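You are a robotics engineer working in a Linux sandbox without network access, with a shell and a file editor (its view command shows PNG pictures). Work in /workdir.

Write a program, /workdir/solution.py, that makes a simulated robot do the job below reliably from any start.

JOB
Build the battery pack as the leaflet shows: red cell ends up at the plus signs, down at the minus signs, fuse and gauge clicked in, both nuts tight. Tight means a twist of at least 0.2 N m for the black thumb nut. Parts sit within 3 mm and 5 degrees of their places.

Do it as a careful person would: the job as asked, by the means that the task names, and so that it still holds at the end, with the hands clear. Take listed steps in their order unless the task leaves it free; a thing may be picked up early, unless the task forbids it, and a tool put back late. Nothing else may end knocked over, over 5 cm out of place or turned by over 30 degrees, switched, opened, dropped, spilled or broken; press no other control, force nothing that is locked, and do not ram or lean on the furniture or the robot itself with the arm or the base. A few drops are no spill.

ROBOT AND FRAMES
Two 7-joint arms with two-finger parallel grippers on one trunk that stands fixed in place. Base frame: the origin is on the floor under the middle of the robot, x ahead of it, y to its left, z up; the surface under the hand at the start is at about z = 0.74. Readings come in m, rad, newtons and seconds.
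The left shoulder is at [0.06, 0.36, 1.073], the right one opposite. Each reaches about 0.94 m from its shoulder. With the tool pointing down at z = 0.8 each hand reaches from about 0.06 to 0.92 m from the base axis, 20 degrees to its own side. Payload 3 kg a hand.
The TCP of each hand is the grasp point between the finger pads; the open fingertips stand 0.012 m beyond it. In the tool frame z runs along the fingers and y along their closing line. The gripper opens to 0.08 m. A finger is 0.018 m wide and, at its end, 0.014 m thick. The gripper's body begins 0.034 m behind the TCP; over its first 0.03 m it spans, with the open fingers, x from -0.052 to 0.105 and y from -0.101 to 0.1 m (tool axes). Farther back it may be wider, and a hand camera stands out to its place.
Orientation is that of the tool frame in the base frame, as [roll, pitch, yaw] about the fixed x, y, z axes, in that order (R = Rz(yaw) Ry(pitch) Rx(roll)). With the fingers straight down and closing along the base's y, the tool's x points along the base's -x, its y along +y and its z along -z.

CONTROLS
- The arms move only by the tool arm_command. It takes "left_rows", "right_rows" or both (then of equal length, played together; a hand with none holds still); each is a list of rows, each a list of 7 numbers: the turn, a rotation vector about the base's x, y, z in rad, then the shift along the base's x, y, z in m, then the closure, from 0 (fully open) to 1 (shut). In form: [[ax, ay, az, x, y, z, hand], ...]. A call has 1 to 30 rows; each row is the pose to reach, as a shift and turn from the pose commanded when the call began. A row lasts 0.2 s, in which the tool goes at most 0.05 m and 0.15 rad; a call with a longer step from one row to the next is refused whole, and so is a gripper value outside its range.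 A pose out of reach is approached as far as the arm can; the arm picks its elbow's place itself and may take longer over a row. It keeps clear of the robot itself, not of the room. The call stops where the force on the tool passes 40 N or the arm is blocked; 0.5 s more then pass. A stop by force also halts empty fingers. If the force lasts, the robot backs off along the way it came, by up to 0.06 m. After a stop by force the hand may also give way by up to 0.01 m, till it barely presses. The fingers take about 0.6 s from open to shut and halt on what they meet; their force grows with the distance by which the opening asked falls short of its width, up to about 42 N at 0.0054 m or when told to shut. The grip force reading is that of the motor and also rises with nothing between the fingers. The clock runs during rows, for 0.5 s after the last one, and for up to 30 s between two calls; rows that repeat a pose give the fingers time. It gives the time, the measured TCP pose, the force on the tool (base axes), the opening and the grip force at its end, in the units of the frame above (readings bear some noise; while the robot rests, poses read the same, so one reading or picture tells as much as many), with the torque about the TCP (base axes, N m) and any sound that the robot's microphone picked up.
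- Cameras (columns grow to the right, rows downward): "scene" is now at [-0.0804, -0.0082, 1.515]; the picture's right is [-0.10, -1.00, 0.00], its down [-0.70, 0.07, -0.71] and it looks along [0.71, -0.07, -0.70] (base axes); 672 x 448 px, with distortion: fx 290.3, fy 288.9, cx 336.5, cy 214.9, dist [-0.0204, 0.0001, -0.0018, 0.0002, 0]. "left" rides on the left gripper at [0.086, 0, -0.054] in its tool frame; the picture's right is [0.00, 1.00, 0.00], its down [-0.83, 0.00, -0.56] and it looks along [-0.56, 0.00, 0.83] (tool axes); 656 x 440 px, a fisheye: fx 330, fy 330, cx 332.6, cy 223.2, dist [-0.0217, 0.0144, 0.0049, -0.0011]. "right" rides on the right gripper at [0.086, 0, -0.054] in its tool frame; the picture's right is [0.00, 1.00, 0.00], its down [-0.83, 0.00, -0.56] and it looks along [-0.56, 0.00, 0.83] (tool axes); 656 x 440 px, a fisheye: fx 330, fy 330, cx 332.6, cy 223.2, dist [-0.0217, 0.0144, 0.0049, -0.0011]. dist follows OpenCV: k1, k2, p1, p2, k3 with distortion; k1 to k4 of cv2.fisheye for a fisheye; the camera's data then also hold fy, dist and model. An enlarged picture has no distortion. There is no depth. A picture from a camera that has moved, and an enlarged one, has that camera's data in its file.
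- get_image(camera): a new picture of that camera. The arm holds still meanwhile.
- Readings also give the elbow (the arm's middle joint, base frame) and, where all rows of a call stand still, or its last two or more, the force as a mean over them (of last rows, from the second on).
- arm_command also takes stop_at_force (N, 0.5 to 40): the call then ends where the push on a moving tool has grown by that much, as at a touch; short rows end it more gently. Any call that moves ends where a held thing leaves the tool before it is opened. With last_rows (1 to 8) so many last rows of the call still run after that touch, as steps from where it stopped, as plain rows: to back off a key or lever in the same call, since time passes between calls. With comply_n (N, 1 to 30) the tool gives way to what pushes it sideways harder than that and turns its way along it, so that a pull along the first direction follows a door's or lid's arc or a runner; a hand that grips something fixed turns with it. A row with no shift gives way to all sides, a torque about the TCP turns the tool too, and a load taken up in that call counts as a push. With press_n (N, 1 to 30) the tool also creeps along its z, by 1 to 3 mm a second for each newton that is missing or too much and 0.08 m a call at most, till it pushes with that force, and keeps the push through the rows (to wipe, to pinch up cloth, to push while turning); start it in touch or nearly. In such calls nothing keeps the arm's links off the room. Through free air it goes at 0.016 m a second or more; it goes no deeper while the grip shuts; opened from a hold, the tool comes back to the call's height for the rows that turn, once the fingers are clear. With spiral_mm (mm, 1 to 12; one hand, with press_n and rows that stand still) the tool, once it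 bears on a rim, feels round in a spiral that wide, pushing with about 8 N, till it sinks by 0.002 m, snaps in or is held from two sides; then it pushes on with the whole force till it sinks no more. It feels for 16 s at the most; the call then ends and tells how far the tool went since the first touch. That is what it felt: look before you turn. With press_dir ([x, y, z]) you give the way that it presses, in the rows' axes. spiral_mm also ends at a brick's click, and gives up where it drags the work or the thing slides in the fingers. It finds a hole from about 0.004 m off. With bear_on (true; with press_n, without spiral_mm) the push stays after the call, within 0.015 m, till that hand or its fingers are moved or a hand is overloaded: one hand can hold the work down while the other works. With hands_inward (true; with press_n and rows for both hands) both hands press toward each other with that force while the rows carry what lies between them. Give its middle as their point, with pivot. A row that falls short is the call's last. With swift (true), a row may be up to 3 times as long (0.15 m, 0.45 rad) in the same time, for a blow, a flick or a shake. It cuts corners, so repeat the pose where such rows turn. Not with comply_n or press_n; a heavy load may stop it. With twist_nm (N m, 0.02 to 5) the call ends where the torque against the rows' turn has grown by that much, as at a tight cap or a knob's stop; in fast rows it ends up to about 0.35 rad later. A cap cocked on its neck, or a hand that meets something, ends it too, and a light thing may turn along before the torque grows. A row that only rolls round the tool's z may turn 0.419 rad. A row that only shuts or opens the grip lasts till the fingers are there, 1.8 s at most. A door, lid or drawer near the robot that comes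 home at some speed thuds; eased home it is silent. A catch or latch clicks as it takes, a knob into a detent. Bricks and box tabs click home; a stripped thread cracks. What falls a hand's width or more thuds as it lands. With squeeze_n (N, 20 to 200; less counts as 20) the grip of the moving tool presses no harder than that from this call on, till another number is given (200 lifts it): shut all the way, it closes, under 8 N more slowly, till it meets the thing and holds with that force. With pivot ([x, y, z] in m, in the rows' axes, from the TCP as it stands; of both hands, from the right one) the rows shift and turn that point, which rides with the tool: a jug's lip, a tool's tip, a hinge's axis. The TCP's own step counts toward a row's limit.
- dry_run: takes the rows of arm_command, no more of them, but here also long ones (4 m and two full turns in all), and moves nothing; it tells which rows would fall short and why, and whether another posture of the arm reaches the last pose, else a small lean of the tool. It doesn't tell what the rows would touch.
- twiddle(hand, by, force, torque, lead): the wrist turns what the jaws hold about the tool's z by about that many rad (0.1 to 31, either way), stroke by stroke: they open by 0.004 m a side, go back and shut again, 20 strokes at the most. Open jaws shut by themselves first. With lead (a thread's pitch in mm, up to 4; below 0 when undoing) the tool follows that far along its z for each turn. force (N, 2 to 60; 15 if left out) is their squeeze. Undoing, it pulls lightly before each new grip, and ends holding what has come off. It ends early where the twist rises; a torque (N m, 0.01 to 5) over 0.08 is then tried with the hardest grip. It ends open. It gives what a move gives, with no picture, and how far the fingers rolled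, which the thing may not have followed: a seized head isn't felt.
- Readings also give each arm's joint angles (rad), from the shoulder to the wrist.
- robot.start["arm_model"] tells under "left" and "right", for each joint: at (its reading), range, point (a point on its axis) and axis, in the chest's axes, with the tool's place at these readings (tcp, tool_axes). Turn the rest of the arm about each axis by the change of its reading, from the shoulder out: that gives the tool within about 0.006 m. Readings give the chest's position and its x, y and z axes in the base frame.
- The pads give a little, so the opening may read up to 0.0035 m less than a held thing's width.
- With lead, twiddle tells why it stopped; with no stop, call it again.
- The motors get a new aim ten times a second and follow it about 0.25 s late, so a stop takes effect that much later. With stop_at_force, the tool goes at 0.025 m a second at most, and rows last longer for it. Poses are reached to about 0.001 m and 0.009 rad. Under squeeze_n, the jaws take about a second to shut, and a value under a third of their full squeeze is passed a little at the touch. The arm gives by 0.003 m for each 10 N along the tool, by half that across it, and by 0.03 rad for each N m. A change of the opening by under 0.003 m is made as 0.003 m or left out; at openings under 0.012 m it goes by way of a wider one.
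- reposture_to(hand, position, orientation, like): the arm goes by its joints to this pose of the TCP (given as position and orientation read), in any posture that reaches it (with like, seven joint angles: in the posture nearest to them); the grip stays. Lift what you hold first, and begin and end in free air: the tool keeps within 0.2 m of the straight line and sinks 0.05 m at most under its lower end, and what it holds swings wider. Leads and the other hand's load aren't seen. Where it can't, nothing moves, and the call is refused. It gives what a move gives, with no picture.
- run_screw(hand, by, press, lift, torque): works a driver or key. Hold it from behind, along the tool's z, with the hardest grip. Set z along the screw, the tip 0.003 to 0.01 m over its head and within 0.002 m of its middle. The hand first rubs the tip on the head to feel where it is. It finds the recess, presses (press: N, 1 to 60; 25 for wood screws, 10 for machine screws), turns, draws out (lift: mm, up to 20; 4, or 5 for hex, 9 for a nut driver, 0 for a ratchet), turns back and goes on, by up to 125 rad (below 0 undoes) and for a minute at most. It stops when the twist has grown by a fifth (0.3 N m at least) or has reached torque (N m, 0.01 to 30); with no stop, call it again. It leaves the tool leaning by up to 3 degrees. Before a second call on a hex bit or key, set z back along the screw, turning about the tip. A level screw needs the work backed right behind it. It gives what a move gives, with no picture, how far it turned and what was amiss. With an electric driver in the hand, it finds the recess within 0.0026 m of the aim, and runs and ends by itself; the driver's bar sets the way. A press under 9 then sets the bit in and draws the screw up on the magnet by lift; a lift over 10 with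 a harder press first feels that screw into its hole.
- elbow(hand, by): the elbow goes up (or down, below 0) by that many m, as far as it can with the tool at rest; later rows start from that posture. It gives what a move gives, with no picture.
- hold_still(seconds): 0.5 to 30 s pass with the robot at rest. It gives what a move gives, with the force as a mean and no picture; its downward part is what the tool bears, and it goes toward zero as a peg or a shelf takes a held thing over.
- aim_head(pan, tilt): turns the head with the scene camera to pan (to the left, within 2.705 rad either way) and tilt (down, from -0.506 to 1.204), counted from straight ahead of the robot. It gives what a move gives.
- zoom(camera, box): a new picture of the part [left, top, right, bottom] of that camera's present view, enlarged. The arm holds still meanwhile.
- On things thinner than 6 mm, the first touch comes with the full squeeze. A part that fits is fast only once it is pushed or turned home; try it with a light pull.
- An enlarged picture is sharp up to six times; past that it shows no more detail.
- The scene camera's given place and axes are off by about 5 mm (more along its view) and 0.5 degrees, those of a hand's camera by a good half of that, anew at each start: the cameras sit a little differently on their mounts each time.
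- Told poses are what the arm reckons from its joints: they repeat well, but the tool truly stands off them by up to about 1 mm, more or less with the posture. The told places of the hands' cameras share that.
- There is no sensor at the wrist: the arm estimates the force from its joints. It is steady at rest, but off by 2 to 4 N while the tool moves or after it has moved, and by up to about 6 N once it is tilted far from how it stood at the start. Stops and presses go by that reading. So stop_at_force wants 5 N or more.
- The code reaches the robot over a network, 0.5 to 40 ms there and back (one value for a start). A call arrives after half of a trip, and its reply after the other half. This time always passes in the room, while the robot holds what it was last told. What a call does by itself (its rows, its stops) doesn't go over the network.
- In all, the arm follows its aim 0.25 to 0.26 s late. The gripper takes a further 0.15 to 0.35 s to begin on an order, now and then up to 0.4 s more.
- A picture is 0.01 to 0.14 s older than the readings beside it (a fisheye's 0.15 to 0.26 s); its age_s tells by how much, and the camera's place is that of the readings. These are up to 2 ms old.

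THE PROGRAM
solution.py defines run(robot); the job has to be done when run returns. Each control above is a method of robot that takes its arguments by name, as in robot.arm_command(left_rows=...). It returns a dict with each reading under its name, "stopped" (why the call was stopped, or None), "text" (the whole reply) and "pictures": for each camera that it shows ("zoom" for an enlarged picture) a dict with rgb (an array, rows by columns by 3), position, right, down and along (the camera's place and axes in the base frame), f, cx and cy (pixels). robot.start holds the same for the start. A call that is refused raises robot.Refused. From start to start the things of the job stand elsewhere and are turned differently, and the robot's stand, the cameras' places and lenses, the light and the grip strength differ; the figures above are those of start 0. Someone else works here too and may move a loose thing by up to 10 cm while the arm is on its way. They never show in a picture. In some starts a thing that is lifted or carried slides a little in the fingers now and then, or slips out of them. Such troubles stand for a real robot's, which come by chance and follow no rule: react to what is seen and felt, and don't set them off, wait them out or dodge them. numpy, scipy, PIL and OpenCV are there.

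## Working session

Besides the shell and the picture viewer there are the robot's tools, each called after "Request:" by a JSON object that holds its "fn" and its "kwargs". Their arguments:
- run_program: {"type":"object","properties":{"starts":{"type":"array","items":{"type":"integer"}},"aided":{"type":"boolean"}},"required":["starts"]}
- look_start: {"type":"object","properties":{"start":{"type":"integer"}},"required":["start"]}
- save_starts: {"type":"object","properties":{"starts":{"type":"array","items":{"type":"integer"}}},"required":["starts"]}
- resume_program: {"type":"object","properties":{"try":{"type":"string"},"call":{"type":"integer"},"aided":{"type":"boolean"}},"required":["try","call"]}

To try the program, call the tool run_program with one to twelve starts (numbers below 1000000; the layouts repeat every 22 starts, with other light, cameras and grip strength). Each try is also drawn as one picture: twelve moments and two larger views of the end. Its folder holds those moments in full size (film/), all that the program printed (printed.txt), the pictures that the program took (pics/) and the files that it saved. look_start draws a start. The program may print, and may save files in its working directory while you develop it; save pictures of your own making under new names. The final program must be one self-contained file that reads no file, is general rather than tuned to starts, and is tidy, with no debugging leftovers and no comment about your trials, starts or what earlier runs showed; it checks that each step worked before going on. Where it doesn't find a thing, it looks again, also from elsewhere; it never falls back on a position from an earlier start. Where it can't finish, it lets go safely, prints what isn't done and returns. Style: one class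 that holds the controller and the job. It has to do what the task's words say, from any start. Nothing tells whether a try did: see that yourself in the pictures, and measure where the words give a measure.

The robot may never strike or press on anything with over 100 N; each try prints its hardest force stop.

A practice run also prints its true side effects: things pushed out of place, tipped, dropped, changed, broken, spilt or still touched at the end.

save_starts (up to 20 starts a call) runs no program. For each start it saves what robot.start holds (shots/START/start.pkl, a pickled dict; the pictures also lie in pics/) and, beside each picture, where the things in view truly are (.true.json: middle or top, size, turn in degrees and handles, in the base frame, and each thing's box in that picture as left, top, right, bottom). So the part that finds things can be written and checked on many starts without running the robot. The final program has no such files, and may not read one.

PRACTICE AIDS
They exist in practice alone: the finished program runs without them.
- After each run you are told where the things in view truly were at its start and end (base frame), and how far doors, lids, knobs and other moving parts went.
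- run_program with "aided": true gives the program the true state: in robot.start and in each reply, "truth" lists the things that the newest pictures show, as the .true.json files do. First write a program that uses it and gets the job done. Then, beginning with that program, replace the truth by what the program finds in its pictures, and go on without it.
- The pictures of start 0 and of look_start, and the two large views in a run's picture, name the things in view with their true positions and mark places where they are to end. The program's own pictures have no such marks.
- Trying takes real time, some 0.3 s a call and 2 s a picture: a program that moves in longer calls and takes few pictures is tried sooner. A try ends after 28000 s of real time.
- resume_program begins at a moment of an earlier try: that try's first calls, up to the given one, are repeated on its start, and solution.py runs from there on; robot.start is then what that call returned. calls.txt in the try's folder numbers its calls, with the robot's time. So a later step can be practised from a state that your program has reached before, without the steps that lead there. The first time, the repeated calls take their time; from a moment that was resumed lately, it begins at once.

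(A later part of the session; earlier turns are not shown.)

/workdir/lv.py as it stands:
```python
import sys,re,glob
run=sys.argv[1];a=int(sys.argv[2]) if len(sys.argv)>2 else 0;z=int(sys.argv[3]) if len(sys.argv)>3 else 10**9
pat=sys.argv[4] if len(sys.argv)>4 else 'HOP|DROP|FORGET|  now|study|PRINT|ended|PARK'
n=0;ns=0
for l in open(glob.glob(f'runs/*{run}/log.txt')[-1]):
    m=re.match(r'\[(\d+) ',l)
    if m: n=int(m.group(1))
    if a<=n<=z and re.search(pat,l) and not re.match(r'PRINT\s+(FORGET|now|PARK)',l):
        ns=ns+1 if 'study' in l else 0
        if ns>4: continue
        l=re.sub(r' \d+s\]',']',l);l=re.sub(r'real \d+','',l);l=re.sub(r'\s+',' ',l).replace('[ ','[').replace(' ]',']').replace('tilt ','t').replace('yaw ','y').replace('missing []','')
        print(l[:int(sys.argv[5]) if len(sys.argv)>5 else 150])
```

Request:
{"fn": "run_program", "kwargs": {"starts": [126,130,133,135,136,137,138,139,140,141,142,143]}}

```text
start 126: the program ran to its end; ended at 1387 s after 745 calls; force stops 0; side effects: none; picture: runs/069_start126/film.png
truly, at the start (base frame, m): pack cell middle [0.53, 0.333, 0.78], turned 77.0 degrees; pack cell middle [0.55, 0.231, 0.78], turned -90.0 degrees; pack cell middle [0.55, 0.177, 0.78], turned -90.0 degrees; pack cell middle [0.508, 0.119, 0.78], turned 43.0 degrees; pack cell middle [0.612, 0.285, 0.78], turned -90.0 degrees; pack cell middle [0.612, 0.231, 0.78], turned -90.0 degrees; pack cell middle [0.588, 0.166, 0.78], turned 108.0 degrees; pack cell middle [0.612, 0.123, 0.78], turned -90.0 degrees; cell frame middle [0.722, 0.159, 0.758], turned -54.0 degrees; link plate middle [0.552, 0.045, 0.753], turned 128.0 degrees; link plate middle [0.58, -0.126, 0.753], turned -134.0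 degrees; protection board middle [0.528, -0.304, 0.762], turned -89.0 degrees; pack hood middle [0.762, -0.338, 0.764], turned -163.0 degrees; pack fuse middle [0.668, -0.222, 0.751], turned 163.0 degrees; gauge module middle [0.553, -0.441, 0.752], turned 127.0 degrees; black thumb nut middle [0.602, -0.32, 0.756], turned 114.0 degrees
truly, at the end (base frame, m): pack cell middle [0.662, -0.015, 0.786], turned -43.0 degrees; pack cell middle [0.687, -0.039, 0.786], turned -105.0 degrees; pack cell middle [0.663, -0.039, 0.786], turned -105.0 degrees; pack cell middle [0.662, -0.063, 0.786], turned 34.0 degrees; pack cell middle [0.662, -0.087, 0.786], turned -121.0 degrees; pack cell middle [0.686, -0.063, 0.786], turned -105.0 degrees; pack cell middle [0.687, -0.015, 0.786], turned 63.0 degrees; pack cell middle [0.686, -0.087, 0.786], turned -105.0 degrees; cell frame middle [0.675, -0.052, 0.818], turned -91.0 degrees; link plate middle [0.674, -0.076, 0.824], turned 90.0 degrees; link plate middle [0.675, -0.028, 0.824], turned -90.0 degrees; protection board middle [0.675, -0.051, 0.836], turned -91.0 degrees; pack hood middle [0.675, -0.051, 0.842], turned -91.0 degrees; pack fuse middle [0.665, -0.017, 0.842], turned 89.0 degrees; gauge module middle [0.663, -0.085, 0.842], turned -91.0 degrees; black thumb nut middle [0.675, 0.011, 0.866], turned 127.0 degrees
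[58] the cell slipped out of the fingers
[62] FORGET cell [-151.8 -150.2   70.4] tilt 0.3 yaw 90.1
[64]   now cell [-171.6 -163.    32.5] tilt 0.0 yaw 90.0 missing []
[346] the gauge slipped out of the fingers
[350] FORGET gauge [-129.6  -82.6   99.2] tilt 1.1 yaw -18.0
[359]   now gauge [-178.7  -98.7    6.5] tilt 90.0 yaw -19.5 missing []
[744] The pack is built.
[745] real 2055 sim 1386 calls 745 room (0.092, 240) offset [ 0.1 -0.2  0.2]

start 130: the program ran to its end; ended at 886 s after 450 calls; force stops 0; side effects: pack cell on the floor; picture: runs/069_start130/film.png
truly, at the start (base frame, m): pack cell middle [0.6, 0.335, 0.78], turned -90.0 degrees; pack cell middle [0.6, 0.281, 0.78], turned -90.0 degrees; pack cell middle [0.6, 0.227, 0.78], turned -90.0 degrees; pack cell middle [0.6, 0.173, 0.78], turned -90.0 degrees; pack cell middle [0.662, 0.335, 0.78], turned -90.0 degrees; pack cell middle [0.688, 0.286, 0.78], turned -164.0 degrees; pack cell middle [0.662, 0.227, 0.78], turned -90.0 degrees; pack cell middle [0.662, 0.173, 0.78], turned -90.0 degrees; cell frame middle [0.801, 0.3, 0.758], turned 3.0 degrees; link plate middle [0.839, 0.117, 0.753], turned -1.0 degrees; link plate middle [0.621, 0.013, 0.753], turned -116.0 degrees; protection board middle [0.587, -0.359, 0.755], turned -126.0 degrees; pack hood middle [0.778, -0.235, 0.764], turned -90.0 degrees; pack fuse middle [0.615, -0.212, 0.751], turned -78.0 degrees; gauge module middle [0.778, -0.343, 0.754], turned 85.0 degrees; black thumb nut middle [0.847, -0.279, 0.756], turned 69.0 degrees
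truly, at the end (base frame, m): pack cell middle [0.713, -0.012, 0.786], turned -120.0 degrees; pack cell middle [0.713, -0.036, 0.786], turned -120.0 degrees; pack cell middle [-0.014, 0.329, 0.009], turned -19.0 degrees; pack cell middle [0.737, 0.036, 0.786], turned -135.0 degrees; pack cell middle [0.737, 0.012, 0.786], turned -120.0 degrees; pack cell middle [0.713, 0.036, 0.786], turned 91.0 degrees; pack cell middle [0.737, -0.012, 0.786], turned -104.0 degrees; pack cell middle [0.713, 0.012, 0.786], turned -105.0 degrees; cell frame middle [0.801, 0.3, 0.758], turned 3.0 degrees; link plate middle [0.839, 0.117, 0.753], turned -1.0 degrees; link plate middle [0.621, 0.013, 0.753], turned -116.0 degrees; protection board middle [0.587, -0.359, 0.755], turned -126.0 degrees; pack hood middle [0.778, -0.235, 0.764], turned -90.0 degrees; pack fuse middle [0.615, -0.212, 0.751], turned -77.0 degrees; gauge module middle [0.778, -0.343, 0.754], turned 85.0 degrees; black thumb nut middle [0.847, -0.279, 0.756], turned 69.0 degrees
[124] the cell slipped out of the fingers
[132] FORGET cell [-155.1 -123.2   69.8] tilt 0.2 yaw -5.5
[275]   now gauge [342.7  49.8   6.5] tilt 90.0 yaw 175.2 missing ['cell']
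[449] Stopped: there is no way to fit the cells with the red end down. Not done: cells with the red end down, frame, link plates, board, fuse, gauge, hood, thumb nuts.
[450] real 1095 sim 886 calls 450 room (0.14, 288) offset [ 1.3 -0.8  0.2]

start 133: the program ran to its end; ended at 1551 s after 825 calls; force stops 0; side effects: none; picture: runs/069_start133/film.png
truly, at the start (base frame, m): pack cell middle [0.603, 0.34, 0.78], turned 26.0 degrees; pack cell middle [0.65, 0.281, 0.78], turned -90.0 degrees; pack cell middle [0.65, 0.227, 0.78], turned -90.0 degrees; pack cell middle [0.61, 0.146, 0.78], turned -67.0 degrees; pack cell middle [0.712, 0.335, 0.78], turned -90.0 degrees; pack cell middle [0.739, 0.291, 0.78], turned 30.0 degrees; pack cell middle [0.712, 0.227, 0.78], turned -90.0 degrees; pack cell middle [0.712, 0.173, 0.78], turned -90.0 degrees; cell frame middle [0.837, 0.181, 0.758], turned 164.0 degrees; link plate middle [0.858, -0.021, 0.753], turned 37.0 degrees; link plate middle [0.683, -0.104, 0.753], turned 75.0 degrees; protection board middle [0.624, -0.332, 0.755], turned 21.0 degrees; pack hood middle [0.828, -0.235, 0.764], turned -90.0 degrees; pack fuse middle [0.854, -0.125, 0.751], turned -153.0 degrees; gauge module middle [0.891, -0.267, 0.754], turned 102.0 degrees; black thumb nut middle [0.738, -0.296, 0.756], turned -90.0 degrees
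truly, at the end (base frame, m): pack cell middle [0.788, 0.037, 0.786], turned -33.0 degrees; pack cell middle [0.788, 0.013, 0.786], turned -119.0 degrees; pack cell middle [0.788, -0.035, 0.786], turned -101.0 degrees; pack cell middle [0.764, -0.011, 0.786], turned -81.0 degrees; pack cell middle [0.764, -0.036, 0.786], turned -121.0 degrees; pack cell middle [0.788, -0.011, 0.786], turned 1.0 degrees; pack cell middle [0.764, 0.037, 0.786], turned 165.0 degrees; pack cell middle [0.764, 0.013, 0.786], turned -105.0 degrees; cell frame middle [0.776, 0.001, 0.818], turned 90.0 degrees; link plate middle [0.776, -0.023, 0.824], turned -89.0 degrees; link plate middle [0.776, 0.025, 0.824], turned 90.0 degrees; protection board middle [0.776, 0.002, 0.836], turned -90.0 degrees; pack hood middle [0.776, 0.001, 0.842], turned -90.0 degrees; pack fuse middle [0.766, 0.036, 0.842], turned 90.0 degrees; gauge module middle [0.765, -0.032, 0.842], turned -90.0 degrees; black thumb nut middle [0.776, -0.061, 0.866], turned -82.0 degrees
[109]   rub STOP asked [-0.  0.  0.] moved [ 0.4 -0.4 -0.1] F [-1.8 -1.7  0.9]
[135]   rub STOP asked [-0.  0.  0.] moved [1.5 0.4 0.2] F [-0.5 -0.5  1.1]
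[166]   rub STOP asked [-0.  0.  0.] moved [ 0.9  0.8 -0.3] F [-0.7 -0.2  2.3]
[824] The pack is built.
[825] real 2185 sim 1550 calls 825 room (0.078, 475) offset [ 0.7  1.5 -0.1]

start 135: the program ran to its end; ended at 1391 s after 745 calls; force stops 1, the hardest at 40 N; side effects: none; picture: runs/069_start135/film.png
truly, at the start (base frame, m): pack cell middle [0.522, 0.277, 0.78], turned -146.0 degrees; pack cell middle [0.55, 0.181, 0.78], turned -90.0 degrees; pack cell middle [0.55, 0.127, 0.78], turned -90.0 degrees; pack cell middle [0.516, 0.003, 0.78], turned 99.0 degrees; pack cell middle [0.612, 0.235, 0.78], turned -90.0 degrees; pack cell middle [0.612, 0.181, 0.78], turned -90.0 degrees; pack cell middle [0.647, 0.151, 0.78], turned -114.0 degrees; pack cell middle [0.612, 0.073, 0.78], turned -90.0 degrees; cell frame middle [0.786, 0.169, 0.758], turned -175.0 degrees; link plate middle [0.685, 0.064, 0.753], turned 125.0 degrees; link plate middle [0.541, -0.22, 0.753], turned 106.0 degrees; protection board middle [0.544, -0.401, 0.762], turned 81.0 degrees; pack hood middle [0.728, -0.335, 0.764], turned -90.0 degrees; pack fuse middle [0.6, -0.287, 0.751], turned -169.0 degrees; gauge module middle [0.603, -0.48, 0.754], turned -76.0 degrees; black thumb nut middle [0.72, -0.441, 0.756], turned -146.0 degrees
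truly, at the end (base frame, m): pack cell middle [0.663, -0.065, 0.786], turned -147.0 degrees; pack cell middle [0.663, -0.089, 0.786], turned -99.0 degrees; pack cell middle [0.687, -0.136, 0.786], turned -105.0 degrees; pack cell middle [0.687, -0.065, 0.786], turned 69.0 degrees; pack cell middle [0.663, -0.136, 0.786], turned -112.0 degrees; pack cell middle [0.688, -0.112, 0.786], turned -121.0 degrees; pack cell middle [0.664, -0.112, 0.786], turned -145.0 degrees; pack cell middle [0.687, -0.088, 0.786], turned -89.0 degrees; cell frame middle [0.676, -0.101, 0.818], turned 90.0 degrees; link plate middle [0.676, -0.125, 0.824], turned 90.0 degrees; link plate middle [0.675, -0.077, 0.824], turned -179.0 degrees; protection board middle [0.676, -0.101, 0.836], turned -90.0 degrees; pack hood middle [0.676, -0.1, 0.842], turned -91.0 degrees; pack fuse middle [0.666, -0.067, 0.842], turned 90.0 degrees; gauge module middle [0.664, -0.134, 0.842], turned -90.0 degrees; black thumb nut middle [0.676, -0.038, 0.866], turned -113.0 degrees
[116] the cell slipped out of the fingers
[120] FORGET cell [-216.6   19.4   69.6] tilt 0.2 yaw 85.0
[122]   now cell [-249.8    6.7   32. ] tilt 0.0 yaw 90.0 missing []
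[233] FORGET fuse [190.9 -72.8   0.3] tilt 89.1 yaw 100.7
[239]   now fuse [189.6 -74.    2.7] tilt 90.0 yaw 100.6 missing []
[744] The pack is built.
[745] real 2051 sim 1391 calls 745 room (0.091, 308) offset [-0.  -0.7  0.3]

start 136: the program ran to its end; ended at 1715 s after 890 calls; force stops 0; side effects: none; picture: runs/069_start136/film.png
truly, at the start (base frame, m): pack cell middle [0.663, 0.242, 0.78], turned -137.0 degrees; pack cell middle [0.7, 0.181, 0.78], turned -90.0 degrees; pack cell middle [0.7, 0.127, 0.78], turned -90.0 degrees; pack cell middle [0.655, 0.046, 0.78], turned -78.0 degrees; pack cell middle [0.762, 0.235, 0.78], turned -90.0 degrees; pack cell middle [0.789, 0.185, 0.78], turned -86.0 degrees; pack cell middle [0.796, 0.148, 0.78], turned 97.0 degrees; pack cell middle [0.762, 0.073, 0.78], turned -90.0 degrees; cell frame middle [0.884, 0.157, 0.758], turned -120.0 degrees; link plate middle [0.73, 0.003, 0.753], turned -139.0 degrees; link plate middle [0.908, -0.114, 0.753], turned -23.0 degrees; protection board middle [0.68, -0.326, 0.763], turned -61.0 degrees; pack hood middle [0.922, -0.368, 0.764], turned -6.0 degrees; pack fuse middle [0.822, -0.313, 0.751], turned 72.0 degrees; gauge module middle [0.746, -0.485, 0.754], turned 158.0 degrees; black thumb nut middle [0.843, -0.442, 0.756], turned 25.0 degrees
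truly, at the end (base frame, m): pack cell middle [0.814, -0.064, 0.786], turned -138.0 degrees; pack cell middle [0.814, -0.136, 0.786], turned -166.0 degrees; pack cell middle [0.814, -0.088, 0.786], turned -90.0 degrees; pack cell middle [0.814, -0.112, 0.786], turned -48.0 degrees; pack cell middle [0.838, -0.136, 0.786], turned -118.0 degrees; pack cell middle [0.838, -0.064, 0.786], turned -71.0 degrees; pack cell middle [0.837, -0.112, 0.786], turned 98.0 degrees; pack cell middle [0.838, -0.088, 0.786], turned -90.0 degrees; cell frame middle [0.826, -0.099, 0.818], turned -90.0 degrees; link plate middle [0.826, -0.075, 0.824], turned 0.0 degrees; link plate middle [0.826, -0.123, 0.824], turned -89.0 degrees; protection board middle [0.826, -0.1, 0.836], turned -90.0 degrees; pack hood middle [0.826, -0.1, 0.842], turned -90.0 degrees; pack fuse middle [0.817, -0.066, 0.842], turned 90.0 degrees; gauge module middle [0.815, -0.134, 0.842], turned -90.0 degrees; black thumb nut middle [0.825, -0.162, 0.866], turned 76.0 degrees
[98]   rub STOP asked [-0.  0.  0.] moved [-0.4 -0.1 -0.1] F [-1.5 -1.6  1.6]
[342] the board slipped out of the fingers
[346] FORGET board [ 184.  -127.5   90.7] tilt 7.6 yaw 24.1
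[348]   now board [ 224.4 -139.4    7.9] tilt 9.2 yaw 29.2 missing []
[889] The pack is built.
[890] real 2404 sim 1714 calls 890 room (0.046, 297) offset [ 0.2 -0.2  0.7]

start 137: the program ran to its end; ended at 1404 s after 739 calls; force stops 0; side effects: none; picture: runs/069_start137/film.png
truly, at the start (base frame, m): pack cell middle [0.602, 0.25, 0.78], turned 42.0 degrees; pack cell middle [0.65, 0.181, 0.78], turned -90.0 degrees; pack cell middle [0.65, 0.127, 0.78], turned -90.0 degrees; pack cell middle [0.664, 0.015, 0.78], turned 12.0 degrees; pack cell middle [0.712, 0.235, 0.78], turned -90.0 degrees; pack cell middle [0.712, 0.181, 0.78], turned -90.0 degrees; pack cell middle [0.751, 0.162, 0.78], turned 103.0 degrees; pack cell middle [0.712, 0.073, 0.78], turned -90.0 degrees; cell frame middle [0.847, 0.137, 0.758], turned -52.0 degrees; link plate middle [0.642, -0.119, 0.753], turned -19.0 degrees; link plate middle [0.847, -0.161, 0.753], turned -1.0 degrees; protection board middle [0.673, -0.388, 0.763], turned 104.0 degrees; pack hood middle [0.806, -0.416, 0.764], turned -98.0 degrees; pack fuse middle [0.736, -0.225, 0.751], turned 109.0 degrees; gauge module middle [0.707, -0.494, 0.752], turned 42.0 degrees; black thumb nut middle [0.885, -0.378, 0.756], turned 133.0 degrees
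truly, at the end (base frame, m): pack cell middle [0.764, -0.063, 0.786], turned 26.0 degrees; pack cell middle [0.787, -0.136, 0.786], turned 150.0 degrees; pack cell middle [0.788, -0.088, 0.786], turned -121.0 degrees; pack cell middle [0.788, -0.112, 0.786], turned -3.0 degrees; pack cell middle [0.764, -0.136, 0.786], turned -122.0 degrees; pack cell middle [0.764, -0.112, 0.786], turned -138.0 degrees; pack cell middle [0.788, -0.064, 0.786], turned 163.0 degrees; pack cell middle [0.764, -0.088, 0.786], turned -105.0 degrees; cell frame middle [0.776, -0.1, 0.818], turned 90.0 degrees; link plate middle [0.776, -0.123, 0.824], turned 90.0 degrees; link plate middle [0.777, -0.075, 0.824], turned -90.0 degrees; protection board middle [0.776, -0.1, 0.836], turned -90.0 degrees; pack hood middle [0.776, -0.1, 0.842], turned -90.0 degrees; pack fuse middle [0.766, -0.066, 0.842], turned 90.0 degrees; gauge module middle [0.765, -0.134, 0.842], turned -90.0 degrees; black thumb nut middle [0.776, -0.038, 0.866], turned -173.0 degrees
[738] The pack is built.
[739] real 2064 sim 1403 calls 739 room (0.057, 65) offset [ 0.7  1.1 -0. ]

start 138: the program ran to its end; ended at 706 s after 311 calls; force stops 0; side effects: none; picture: runs/069_start138/film.png
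truly, at the start (base frame, m): pack cell middle [0.642, 0.262, 0.78], turned -113.0 degrees; pack cell middle [0.65, 0.181, 0.78], turned -90.0 degrees; pack cell middle [0.65, 0.127, 0.78], turned -90.0 degrees; pack cell middle [0.612, 0.092, 0.78], turned 149.0 degrees; pack cell middle [0.712, 0.235, 0.78], turned -90.0 degrees; pack cell middle [0.712, 0.181, 0.78], turned -90.0 degrees; pack cell middle [0.753, 0.123, 0.78], turned 77.0 degrees; pack cell middle [0.712, 0.073, 0.78], turned -90.0 degrees; cell frame middle [0.846, 0.069, 0.758], turned 74.0 degrees; link plate middle [0.67, -0.093, 0.753], turned 119.0 degrees; link plate middle [0.626, 0.002, 0.753], turned -55.0 degrees; protection board middle [0.616, -0.413, 0.76], turned 87.0 degrees; pack hood middle [0.828, -0.335, 0.764], turned -90.0 degrees; pack fuse middle [0.707, -0.228, 0.751], turned 86.0 degrees; gauge module middle [0.87, -0.447, 0.754], turned -117.0 degrees; black thumb nut middle [0.738, -0.396, 0.756], turned -90.0 degrees
truly, at the end (base frame, m): pack cell middle [0.787, -0.064, 0.786], turned -53.0 degrees; pack cell middle [0.787, -0.136, 0.786], turned 133.0 degrees; pack cell middle [0.787, -0.088, 0.786], turned -120.0 degrees; pack cell middle [0.786, -0.112, 0.786], turned 121.0 degrees; pack cell middle [0.763, -0.136, 0.786], turned -121.0 degrees; pack cell middle [0.763, -0.112, 0.786], turned -136.0 degrees; pack cell middle [0.763, -0.064, 0.786], turned 78.0 degrees; pack cell middle [0.763, -0.088, 0.786], turned -106.0 degrees; cell frame middle [0.775, -0.099, 0.818], turned 90.0 degrees; link plate middle [0.775, -0.123, 0.824], turned 0.0 degrees; link plate middle [0.776, -0.075, 0.824], turned 0.0 degrees; protection board middle [0.775, -0.1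, 0.836], turned -90.0 degrees; pack hood middle [0.828, -0.335, 0.764], turned -90.0 degrees; pack fuse middle [0.645, 0.001, 0.751], turned -150.0 degrees; gauge module middle [0.87, -0.447, 0.754], turned -117.0 degrees; black thumb nut middle [0.738, -0.396, 0.756], turned -90.0 degrees
[245] the fuse slipped out of the fingers
[249] FORGET fuse [130.6 -47.2  84.4] tilt 16.7 yaw -169.3
[255]   now fuse [158.5 -23.1  10.7] tilt 38.2 yaw -159.5 missing []
[264] FORGET fuse [156.8 -22.5   5. ] tilt 49.6 yaw -154.7
[273]   now fuse [153.5 -28.9   1.5] tilt 84.3 yaw -2.5 missing []
[280] FORGET fuse [153.2 -29.8   0.5] tilt 89.5 yaw 1.5
[290]   now fuse [155.5 -27.8   8.4] tilt 56.8 yaw -176.3 missing []
[310] Stopped: there is no way to fit the fuse. Not done: fuse, gauge, hood, thumb nuts.
[311] real 943 sim 706 calls 311 room (0.067, 298) offset [ 0.3 -0.6  0.2]

start 139: the program ran to its end; ended at 1299 s after 692 calls; force stops 0; side effects: none; picture: runs/069_start139/film.png
truly, at the start (base frame, m): pack cell middle [0.51, 0.219, 0.78], turned -70.0 degrees; pack cell middle [0.55, 0.131, 0.78], turned -90.0 degrees; pack cell middle [0.55, 0.077, 0.78], turned -90.0 degrees; pack cell middle [0.52, 0.019, 0.78], turned 129.0 degrees; pack cell middle [0.612, 0.185, 0.78], turned -90.0 degrees; pack cell middle [0.652, 0.103, 0.78], turned -179.0 degrees; pack cell middle [0.64, 0.057, 0.78], turned -162.0 degrees; pack cell middle [0.612, 0.023, 0.78], turned -90.0 degrees; cell frame middle [0.765, 0.117, 0.758], turned -100.0 degrees; link plate middle [0.76, -0.212, 0.753], turned 46.0 degrees; link plate middle [0.595, -0.245, 0.753], turned -175.0 degrees; protection board middle [0.535, -0.374, 0.755], turned -26.0 degrees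; pack hood middle [0.807, -0.417, 0.764], turned -175.0 degrees; pack fuse middle [0.709, -0.37, 0.751], turned -56.0 degrees; gauge module middle [0.623, -0.584, 0.746], turned 54.0 degrees; black thumb nut middle [0.644, -0.483, 0.756], turned 82.0 degrees
truly, at the end (base frame, m): pack cell middle [0.664, -0.114, 0.786], turned -55.0 degrees; pack cell middle [0.664, -0.137, 0.786], turned -120.0 degrees; pack cell middle [0.687, -0.185, 0.786], turned -104.0 degrees; pack cell middle [0.688, -0.161, 0.786], turned 100.0 degrees; pack cell middle [0.688, -0.137, 0.786], turned -120.0 degrees; pack cell middle [0.688, -0.113, 0.786], turned -89.0 degrees; pack cell middle [0.664, -0.161, 0.786], turned -177.0 degrees; pack cell middle [0.664, -0.185, 0.786], turned -45.0 degrees; cell frame middle [0.676, -0.149, 0.818], turned -90.0 degrees; link plate middle [0.676, -0.173, 0.824], turned 0.0 degrees; link plate middle [0.676, -0.125, 0.824], turned -90.0 degrees; protection board middle [0.676, -0.15, 0.836], turned -90.0 degrees; pack hood middle [0.676, -0.149, 0.842], turned -90.0 degrees; pack fuse middle [0.666, -0.115, 0.842], turned 90.0 degrees; gauge module middle [0.665, -0.183, 0.842], turned -90.0 degrees; black thumb nut middle [0.675, -0.211, 0.866], turned 114.0 degrees
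[691] The pack is built.
[692] real 2110 sim 1299 calls 692 room (0.045, 235) offset [0.3 0.6 0.4]

start 140: the program ran to its end; ended at 1263 s after 679 calls; force stops 0; side effects: none; picture: runs/069_start140/film.png
truly, at the start (base frame, m): pack cell middle [0.488, 0.271, 0.78], turned 107.0 degrees; pack cell middle [0.55, 0.231, 0.78], turned -90.0 degrees; pack cell middle [0.55, 0.177, 0.78], turned -90.0 degrees; pack cell middle [0.566, 0.097, 0.78], turned 4.0 degrees; pack cell middle [0.612, 0.285, 0.78], turned -90.0 degrees; pack cell middle [0.612, 0.231, 0.78], turned -90.0 degrees; pack cell middle [0.637, 0.164, 0.78], turned 173.0 degrees; pack cell middle [0.612, 0.123, 0.78], turned -90.0 degrees; cell frame middle [0.708, 0.204, 0.758], turned -90.0 degrees; link plate middle [0.585, 0.033, 0.753], turned -42.0 degrees; link plate middle [0.756, 0.071, 0.753], turned -91.0 degrees; protection board middle [0.532, -0.405, 0.758], turned 68.0 degrees; pack hood middle [0.728, -0.285, 0.764], turned -90.0 degrees; pack fuse middle [0.65, -0.25, 0.751], turned 49.0 degrees; gauge module middle [0.702, -0.393, 0.754], turned 70.0 degrees; black thumb nut middle [0.627, -0.329, 0.756], turned 28.0 degrees
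truly, at the end (base frame, m): pack cell middle [0.662, -0.014, 0.786], turned 108.0 degrees; pack cell middle [0.687, -0.086, 0.786], turned -150.0 degrees; pack cell middle [0.663, -0.038, 0.786], turned -105.0 degrees; pack cell middle [0.686, -0.061, 0.786], turned -11.0 degrees; pack cell middle [0.662, -0.086, 0.786], turned -119.0 degrees; pack cell middle [0.686, -0.014, 0.786], turned -135.0 degrees; pack cell middle [0.663, -0.062, 0.786], turned 158.0 degrees; pack cell middle [0.686, -0.038, 0.786], turned -104.0 degrees; cell frame middle [0.675, -0.05, 0.818], turned -90.0 degrees; link plate middle [0.674, -0.026, 0.824], turned 90.0 degrees; link plate middle [0.674, -0.074, 0.824], turned -90.0 degrees; protection board middle [0.675, -0.05, 0.836], turned -90.0 degrees; pack hood middle [0.674, -0.05, 0.842], turned -90.0 degrees; pack fuse middle [0.665, -0.016, 0.842], turned 90.0 degrees; gauge module middle [0.664, -0.084, 0.842], turned -90.0 degrees; black thumb nut middle [0.674, 0.012, 0.866], turned 36.0 degrees
[163] FORGET frame [-254.8   33.7   -2.6] tilt 1.7 yaw -179.8
[165]   now frame [-162.9   -6.2   -1.7] tilt 1.0 yaw -179.5 missing []
[678] The pack is built.
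[679] real 1858 sim 1262 calls 679 room (0.055, 184) offset [-1.   0.6 -0.5]

start 141: the program ran to its end; ended at 1346 s after 686 calls; force stops 0; side effects: none; picture: runs/069_start141/film.png
truly, at the start (base frame, m): pack cell middle [0.543, 0.335, 0.78], turned 180.0 degrees; pack cell middle [0.6, 0.281, 0.78], turned -90.0 degrees; pack cell middle [0.6, 0.227, 0.78], turned -90.0 degrees; pack cell middle [0.599, 0.136, 0.78], turned -152.0 degrees; pack cell middle [0.662, 0.335, 0.78], turned -90.0 degrees; pack cell middle [0.662, 0.281, 0.78], turned -90.0 degrees; pack cell middle [0.662, 0.227, 0.78], turned -90.0 degrees; pack cell middle [0.662, 0.173, 0.78], turned -90.0 degrees; cell frame middle [0.765, 0.196, 0.758], turned 47.0 degrees; link plate middle [0.825, 0.083, 0.753], turned 170.0 degrees; link plate middle [0.589, 0.041, 0.753], turned 61.0 degrees; protection board middle [0.801, -0.379, 0.755], turned 166.0 degrees; pack hood middle [0.575, -0.364, 0.764], turned 75.0 degrees; pack fuse middle [0.691, -0.139, 0.751], turned 114.0 degrees; gauge module middle [0.874, -0.245, 0.751], turned 170.0 degrees; black thumb nut middle [0.698, -0.275, 0.756], turned -14.0 degrees
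truly, at the end (base frame, m): pack cell middle [0.738, -0.012, 0.786], turned 150.0 degrees; pack cell middle [0.714, -0.036, 0.786], turned -121.0 degrees; pack cell middle [0.713, 0.012, 0.786], turned -106.0 degrees; pack cell middle [0.714, -0.012, 0.786], turned -167.0 degrees; pack cell middle [0.738, -0.036, 0.786], turned 180.0 degrees; pack cell middle [0.713, 0.037, 0.786], turned 148.0 degrees; pack cell middle [0.738, 0.037, 0.786], turned -134.0 degrees; pack cell middle [0.738, 0.012, 0.786], turned -105.0 degrees; cell frame middle [0.726, 0.0, 0.818], turned 89.0 degrees; link plate middle [0.726, 0.024, 0.824], turned -90.0 degrees; link plate middle [0.726, -0.024, 0.824], turned -1.0 degrees; protection board middle [0.726, 0.0, 0.836], turned -90.0 degrees; pack hood middle [0.726, 0.0, 0.842], turned -90.0 degrees; pack fuse middle [0.717, 0.034, 0.842], turned 90.0 degrees; gauge module middle [0.715, -0.034, 0.843], turned -90.0 degrees; black thumb nut middle [0.726, 0.062, 0.866], turned -41.0 degrees
[685] The pack is built.
[686] real 2107 sim 1345 calls 686 room (0.042, 191) offset [ 0.6 -0.1 -0.5]

start 142: the program ran to its end; ended at 1384 s after 731 calls; force stops 0; side effects: none; picture: runs/069_start142/film.png
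truly, at the start (base frame, m): pack cell middle [0.617, 0.419, 0.78], turned 73.0 degrees; pack cell middle [0.65, 0.331, 0.78], turned -90.0 degrees; pack cell middle [0.65, 0.277, 0.78], turned -90.0 degrees; pack cell middle [0.658, 0.15, 0.78], turned -128.0 degrees; pack cell middle [0.712, 0.385, 0.78], turned -90.0 degrees; pack cell middle [0.712, 0.331, 0.78], turned -90.0 degrees; pack cell middle [0.739, 0.287, 0.78], turned -152.0 degrees; pack cell middle [0.712, 0.223, 0.78], turned -90.0 degrees; cell frame middle [0.806, 0.326, 0.758], turned 95.0 degrees; link plate middle [0.689, 0.048, 0.753], turned -142.0 degrees; link plate middle [0.6, 0.027, 0.753], turned 171.0 degrees; protection board middle [0.655, -0.185, 0.763], turned -90.0 degrees; pack hood middle [0.862, -0.261, 0.764], turned 66.0 degrees; pack fuse middle [0.822, -0.123, 0.751], turned 8.0 degrees; gauge module middle [0.743, -0.348, 0.75], turned 119.0 degrees; black thumb nut middle [0.738, -0.246, 0.756], turned -90.0 degrees
truly, at the end (base frame, m): pack cell middle [0.788, 0.085, 0.786], turned -16.0 degrees; pack cell middle [0.788, 0.061, 0.786], turned -105.0 degrees; pack cell middle [0.763, 0.013, 0.786], turned -122.0 degrees; pack cell middle [0.764, 0.085, 0.786], turned 143.0 degrees; pack cell middle [0.764, 0.061, 0.786], turned -121.0 degrees; pack cell middle [0.764, 0.037, 0.786], turned -121.0 degrees; pack cell middle [0.788, 0.037, 0.786], turned 178.0 degrees; pack cell middle [0.787, 0.013, 0.786], turned -149.0 degrees; cell frame middle [0.776, 0.049, 0.818], turned 90.0 degrees; link plate middle [0.776, 0.025, 0.824], turned 90.0 degrees; link plate middle [0.776, 0.073, 0.824], turned 180.0 degrees; protection board middle [0.776, 0.049, 0.836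], turned -90.0 degrees; pack hood middle [0.776, 0.049, 0.842], turned -90.0 degrees; pack fuse middle [0.767, 0.083, 0.842], turned 90.0 degrees; gauge module middle [0.765, 0.015, 0.842], turned -90.0 degrees; black thumb nut middle [0.776, 0.111, 0.866], turned 174.0 degrees
[728] The pack is built.
[731] real 2226 sim 1384 calls 731 room (0.091, 262) offset [-0.4 -0.3  0.1]

start 143: the program ran to its end; ended at 1439 s after 778 calls; force stops 0; side effects: none; picture: runs/069_start143/film.png
truly, at the start (base frame, m): pack cell middle [0.6, 0.425, 0.78], turned 14.0 degrees; pack cell middle [0.65, 0.331, 0.78], turned -90.0 degrees; pack cell middle [0.65, 0.277, 0.78], turned -90.0 degrees; pack cell middle [0.595, 0.158, 0.78], turned 22.0 degrees; pack cell middle [0.712, 0.385, 0.78], turned -90.0 degrees; pack cell middle [0.712, 0.331, 0.78], turned -90.0 degrees; pack cell middle [0.712, 0.277, 0.78], turned -90.0 degrees; pack cell middle [0.712, 0.223, 0.78], turned -90.0 degrees; cell frame middle [0.784, 0.321, 0.758], turned 71.0 degrees; link plate middle [0.885, 0.228, 0.753], turned 3.0 degrees; link plate middle [0.751, 0.175, 0.753], turned -86.0 degrees; protection board middle [0.668, -0.192, 0.763], turned -70.0 degrees; pack hood middle [0.806, -0.311, 0.764], turned 7.0 degrees; pack fuse middle [0.888, -0.119, 0.751], turned 144.0 degrees; gauge module middle [0.741, -0.406, 0.746], turned 16.0 degrees; black thumb nut middle [0.768, -0.232, 0.756], turned 76.0 degrees
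truly, at the end (base frame, m): pack cell middle [0.787, 0.086, 0.786], turned -78.0 degrees; pack cell middle [0.787, 0.062, 0.786], turned -104.0 degrees; pack cell middle [0.787, 0.014, 0.786], turned -147.0 degrees; pack cell middle [0.764, 0.086, 0.786], turned -83.0 degrees; pack cell middle [0.764, 0.061, 0.786], turned -121.0 degrees; pack cell middle [0.763, 0.038, 0.786], turned -126.0 degrees; pack cell middle [0.787, 0.038, 0.786], turned -120.0 degrees; pack cell middle [0.763, 0.013, 0.786], turned -123.0 degrees; cell frame middle [0.775, 0.05, 0.818], turned 89.0 degrees; link plate middle [0.775, 0.074, 0.824], turned 90.0 degrees; link plate middle [0.775, 0.026, 0.824], turned -91.0 degrees; protection board middle [0.775, 0.049, 0.836], turned -91.0 degrees; pack hood middle [0.775, 0.05, 0.842], turned -90.0 degrees; pack fuse middle [0.765, 0.083, 0.843], turned 89.0 degrees; gauge module middle [0.763, 0.015, 0.842], turned -91.0 degrees; black thumb nut middle [0.775, -0.012, 0.866], turned 94.0 degrees
[246] the fuse has turned too far in the fingers
[247] PARK
[260] FORGET fuse [ 109.7 -119.9    6.6] tilt 12.8 yaw 149.9
[266]   now fuse [ 113.6 -114.     2.7] tilt 90.0 yaw 150.3 missing []
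[298] the fuse has turned too far in the fingers
[299] PARK
[310] FORGET fuse [ 110.5 -119.6    6.4] tilt 15.8 yaw 151.2
[316]   now fuse [ 114.2 -114.1    2.7] tilt 90.0 yaw -26.9 missing []
[775] The pack is built.
[778] real 2070 sim 1439 calls 778 room (0.071, 301) offset [0.7 0.4 0.1]
```

```bash
cd /workdir; python lv.py 069_start130 108 150 '' 220 | grep -v "    fit" | head -50; echo; python lv.py 069_start138 225 311 '' 200 | grep -v "    fit" | head -90
```

```text
[108] lower short 0.60 xy [-0.2 -0.4] F [-0.6 1.8 0.7] 
[109] lower short 0.60 xy [-0.2 -0.8] F [0.8 1. 0.9] 
[110] jaws 0.00 -> 17.70 
[110] route left True [0.3, 0.3, 0.3, 0.3, 0.3, 0.3, 0.3, 0.3, 0.3, 0.3, 0.3, 0.3, 0.2, 0.2, 0.2, 0.3, 0.3, 0.3, 0.3, 0.3, 0.3, 0.3, 0.3, 0.3, 0.3, 0.3, 0.3, 0.3, 0.3, 0.3, 0.3, 0.3, 0.3, 0.3, 0.3, 0.3] 
[112] grip cell v 112 best 0.69 n 15 moved [0.8 -0.1 -0.3] [-0.4 -0.2 0.] 
[112] fit holder v 112 0.79 moved [-0.2 0.1 -0.3] [0. 0.1 0.] 
[114] lower short -0.44 xy [0.3 -0.2] F [-1.4 1.8 0.6] 
[115] jaws 26.40 -> 26.50 
[117] locate v 117 0.93 [-11.4 -12.3 38.3] t0.3 y75.3 off 0.72 
[117] ended [-11.4 -12.3 38.3] t0.3 y75.3 built 
[117] STATE 117 
[117] HOP cell left goal cost 0.00 lean 0 0 from [-227.3 -125.3 32.5] t0.0 y-0.0 
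[119] fit cell v 119 0.77 moved [0.2 -0.8 0.] [-0. 0. 0.] 
[121] lower short 0.23 xy [-0.1 -0.7] F [0.1 0.6 1.7] 
[122] lower short -0.17 xy [-0.1 -0.3] F [-0.8 1.2 2.8] 
[123] jaws 0.00 -> 17.70 
[123] route left True [0.3, 0.3, 0.3, 0.3, 0.3, 0.3, 0.3, 0.3, 0.3, 0.3, 0.3, 0.3, 0.3, 0.3, 0.3, 0.3, 0.3, 0.3, 0.3, 0.3, 0.3, 0.3, 0.3, 0.3, 0.3, 0.3, 0.3, 0.3, 0.3, 0.3, 0.3, 0.3, 0.3, 0.3, 0.3, 0.3] 
[124] reply: the held thing left the tool {} 
[124] stoptext stopped in row 7 (left hand): the held thing left the tool; the commanded pose is now the measured one 
PRINT the cell slipped out of the fingers 
[125] reply: None {'heard': 'thud'} 
[126] jaws 30.00 -> 29.90 
[128] locate v 128 0.02 [-156.7 -122.9 69.8] t0.9 y-5.5 off 1.58 
[132] locate v 130 132 0.06 [-156.9 -123.2 70.2] t0.4 y-5.4 off 1.81 
[132] FORGET cell [-155.1 -123.2 69.8] t0.2 y-5.5 

[225] lower short 0.50 xy [0.2 -0.2] F [-0.6 -0.8 0.8] 
[226] lower short 1.30 xy [0.1 0.3] F [-1.3 -0.9 3.3] 
[228] jaws 0.00 -> 17.90 
[230] elbow right 0.62 [0.3 0.9 0.3 1.6 0.1 0.7 -1.7] tool moved 0.45 
[232] grip fuse v 232 best 0.87 n 1 moved [0.5 -0.6 1.6] [0.5 -0.7 -0.4] 
[234] stoptext stopped in row 9 (right hand): the force on the tool changed by as much as was asked; the commanded pose now lies on the row's line, as far along as the tool got 
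[234] lower STOP short 3.18 xy [0.2 0.3] F [-1.3 -0.9 1.] 
[235] jaws 26.60 -> 26.90 
[237] locate v 237 0.94 [-100.2 -129.6 1.7] t89.8 y-60.5 off 1.10 
[237] ended [-100.2 -129.6 2.7] t90.0 y-60.5 
[237] STATE 237 
[237] HOP fuse right nest cost 8.27 lean 46 38 from [-100.2 -129.6 2.7] t90.0 y-60.5 
[239] fit fuse v 239 0.92 moved [0. -0.1 -0.] [0. 0. -0.1] 
[241] lower short -0.32 xy [-0.4 0.2] F [-0.4 -1.6 1.4] 
[242] stoptext stopped in row 6 (right hand): the force on the tool changed by as much as was asked; the commanded pose now lies on the row's line, as far along as the tool got 
[242] lower STOP short 2.58 xy [0. 0.2] F [0.2 -2. 1.7] 
[244] jaws 0.00 -> 17.90 
[245] reply: the held thing left the tool {} 
[245] stoptext stopped in row 20 (right hand): the held thing left the tool; the commanded pose is now the measured one 
PRINT the fuse slipped out of the fingers 
[247] jaws 30.00 -> 30.00 
[249] locate v 249 0.04 [130.2 -45.8 84.4] t17.6 y-167.9 off 1.45 
[249] FORGET fuse [130.6 -47.2 84.4] t16.7 y-169.3 
[255] study fuse [158.5 -23.1 10.7] t38.2 y-159.5 0.47 
[255] now fuse [158.5 -23.1 10.7] t38.2 y-159.5  
[255] ended [130.6 -47.2 84.4] t16.7 y-169.3 
[255] STATE 255 
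[255] HOP fuse right stage rough cost 25.16 lean 15 45 from [158.5 -23.1 10.7] t38.2 y-159.5 
[257] fit fuse v 257 0.29 moved [-6.8 -0.3 0.] [-0. -0. -4.2] 
[257] fit fuse v 257 0.84 moved [0.2 1.8 -3.8] [-2.5 -16.5 0.2] 
[257] ended [156.8 -22.9 6.9] t47.1 y-153.8 
[257] STATE 257 
[257] HOP fuse right stage rough cost 16.78 lean 0 36 from [156.8 -22.9 6.9] t47.1 y-153.8 
[259] fit fuse v 259 0.34 moved [-0.9 -0.2 -0.] [-0. 0. -2.8] 
[259] fit fuse v 259 0.56 moved [0.4 -0.1 -1.9] [6.3 2.7 -1.1] 
[259] ended [156.8 -22.5 5.] t49.6 y-154.7 
[259] STATE 259 
[259] HOP fuse right stage rough cost 17.78 lean 0 45 from [156.8 -22.5 5.] t49.6 y-154.7 
[262] elbow right 0.80 [-0.1 0.9 0.4 1.5 -0.4 0.8 -3.2] tool moved 0.58 
[264] fit fuse v 264 0.11 moved [1.5 0.1 0.] [-0. -0. -14.5] 
[264] fit fuse v 264 0.13 moved [1.6 0.5 0.5] [-5.8 -5.3 -12.5] 
[264] FORGET fuse [156.8 -22.5 5.] t49.6 y-154.7 
[271] elbow right 0.59 [0.5 0.7 -0.3 1.7 0.1 0.7 0.9] tool moved 0.51 
[273] study fuse [153.5 -28.9 1.5] t84.3 y-2.5 0.47 
[273] now fuse [153.5 -28.9 1.5] t84.3 y-2.5  
[273] ended [156.8 -22.5 5.] t49.6 y-154.7 
[273] STATE 273 
[273] HOP fuse right stage rough cost 34.72 lean 15 18 from [153.5 -28.9 1.5] t84.3 y-2.5 
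[275] fit fuse v 275 0.43 moved [-0.1 0.6 -0.] [0. -0. -7.1] 
[275] fit fuse v 275 0.56 moved [-1.2 -0.5 0.9] [6.2 0.2 0.2] 
[279] fit fuse v 277 279 0.44 moved [0.1 -0. -0.7] [0.6 -0.5 0.6] 
[279] fit fuse v 277 279 0.16 moved [1.5 2.1 -1.1] [-2.6 -6.4 -4.4] 
[279] fit fuse v 277 279 0.15 moved [-1.2 -0.3 1.7] [-0.9 5.4 -6.6] 
[279] fit fuse v 277 279 0.14 moved [-0.9 -0.5 1.6] [-1.5 3.5 -5.] 
[279] fit fuse v 277 279 0.16 moved [1.5 2.1 -1.1] [-2.6 -6.4 -4.4] 
[279] fit fuse v 277 279 0.25 moved [-4.7 1.6 4.5] [1.7 11.4 -3.1] 
[279] fit fuse v 277 279 0.28 moved [-4.3 0.4 1.2] [-2.1 17.8 -4.5] 
[279] fit fuse v 277 279 0.25 moved [-4.8 1.5 4.5] [2. 11.2 -3.2] 
[279] fit fuse v 277 279 0.27 moved [-4.2 0.4 1.1] [-1.5 17.8 -3.7] 
[279] fit fuse v 277 279 0.16 moved [1.5 2.1 -1.1] [-2.6 -6.4 -4.4] 
[279] fit fuse v 277 279 0.21 moved [-0.7 -0.3 -0.3] [-3. -1.1 -10.8] 
[279] fit fuse v 277 279 0.33 moved [-0.5 -1.4 -0.8] [-4.6 3.2 -4.3] 
[279] fit fuse v 277 279 0.15 moved [0.1 -0.2 1.1] [1.7 -7. -6.1] 
[279] fit fuse v 277 279 0.29 moved [0.9 -0.3 -1.7] [-2.7 -13.9 -5.3] 
[279] fit fuse v 277 279 0.27 moved [0. -0.9 -0.7] [-1.2 -12.2 -4.8] 
[279] fit fuse v 277 279 0.26 moved [-1.5 1.2 -1.9] [-1.2 1.9 -2.3] 
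[279] fit fuse v 277 279 0.14 moved [-0.9 -0.5 1.6] [-1.5 3.5 -5.] 
[279] fit fuse v 277 279 0.15 moved [-1.2 -0.3 1.7] [-0.9 5.4 -6.6] 
[279] fit fuse v 277 279 0.24 moved [-0.5 -1.4 0.5] [1.5 -7.8 -7.9] 
[279] fit fuse v 277 279 0.20 moved [1. -0.2 1.1] [2.5 -0.7 -2.5] 
[279] fit fuse v 277 279 0.23 moved [-0.7 1.8 -0.2] [2. -1.9 1.3] 
[279] fit fuse v 277 279 0.27 moved [-1. 0.8 -2.7] [-0.1 -7.3 -3.] 
[279] fit fuse v 277 279 0.14 moved [-0.2 -1.3 -0.3] [5.1 -0.8 -0.3] 
[279] fit fuse v 277 279 0.19 moved [0.9 -0.3 1.] [3. -0.8 -2.4] 
[279] fit fuse v 277 279 0.16 moved [1.5 2.1 -1.1] [-2.6 -6.4 -4.4] 
[279] fit fuse v 277 279 0.18 moved [0.6 1.5 -0.2] [6.3 -3.1 3.6] 
[279] fit fuse v 277 279 0.26 moved [2.4 -1.1 -1.4] [-5. -13.9 -7.7] 
[279] fit fuse v 277 279 0.18 moved [-2.2 -0.9 4.4] [1.5 -1.3 -2.6] 
[279] fit fuse v 277 279 0.27 moved [-2.1 1.1 1.7] [-4.1 -12.5 5.8] 
[279] fit fuse v 277 279 0.25 moved [-1.8 0.4 -0.8] [2.3 -5.5 -3.4] 
[279] fit fuse v 277 279 0.22 moved [-0.3 -1.6 -0.2] [-1.3 -5.2 -6.3] 
[279] fit fuse v 277 279 0.25 moved [-4.8 1.5 4.5] [2. 11.2 -3.2] 
[279] fit fuse v 277 279 0.27 moved [-4.2 0.4 1.1] [-1.5 17.8 -3.7] 
[279] fit fuse v 277 279 0.25 moved [-4.7 1.6 4.5] [1.7 11.4 -3.1] 
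[279] fit fuse v 277 279 0.28 moved [-4.3 0.4 1.2] [-2.1 17.8 -4.5] 
[279] fit fuse v 277 279 0.21 moved [0.3 -2.1 -1.4] [-2.6 -7.2 -4.3] 
[279] fit fuse v 277 279 0.25 moved [0.9 0.7 -0.7] [-4.5 -8.7 -4.] 
[279] fit fuse v 277 279 0.18 moved [-0.2 -3.6 -0.4] [-4.7 -6. 0.2] 
[279] fit fuse v 277 279 0.21 moved [0.2 -2. -1.3] [-2.2 -7.2 -4.2] 
[279] fit fuse v 277 279 0.25 moved [0.9 0.8 -0.8] [-3.6 -8.6 -4.] 
```

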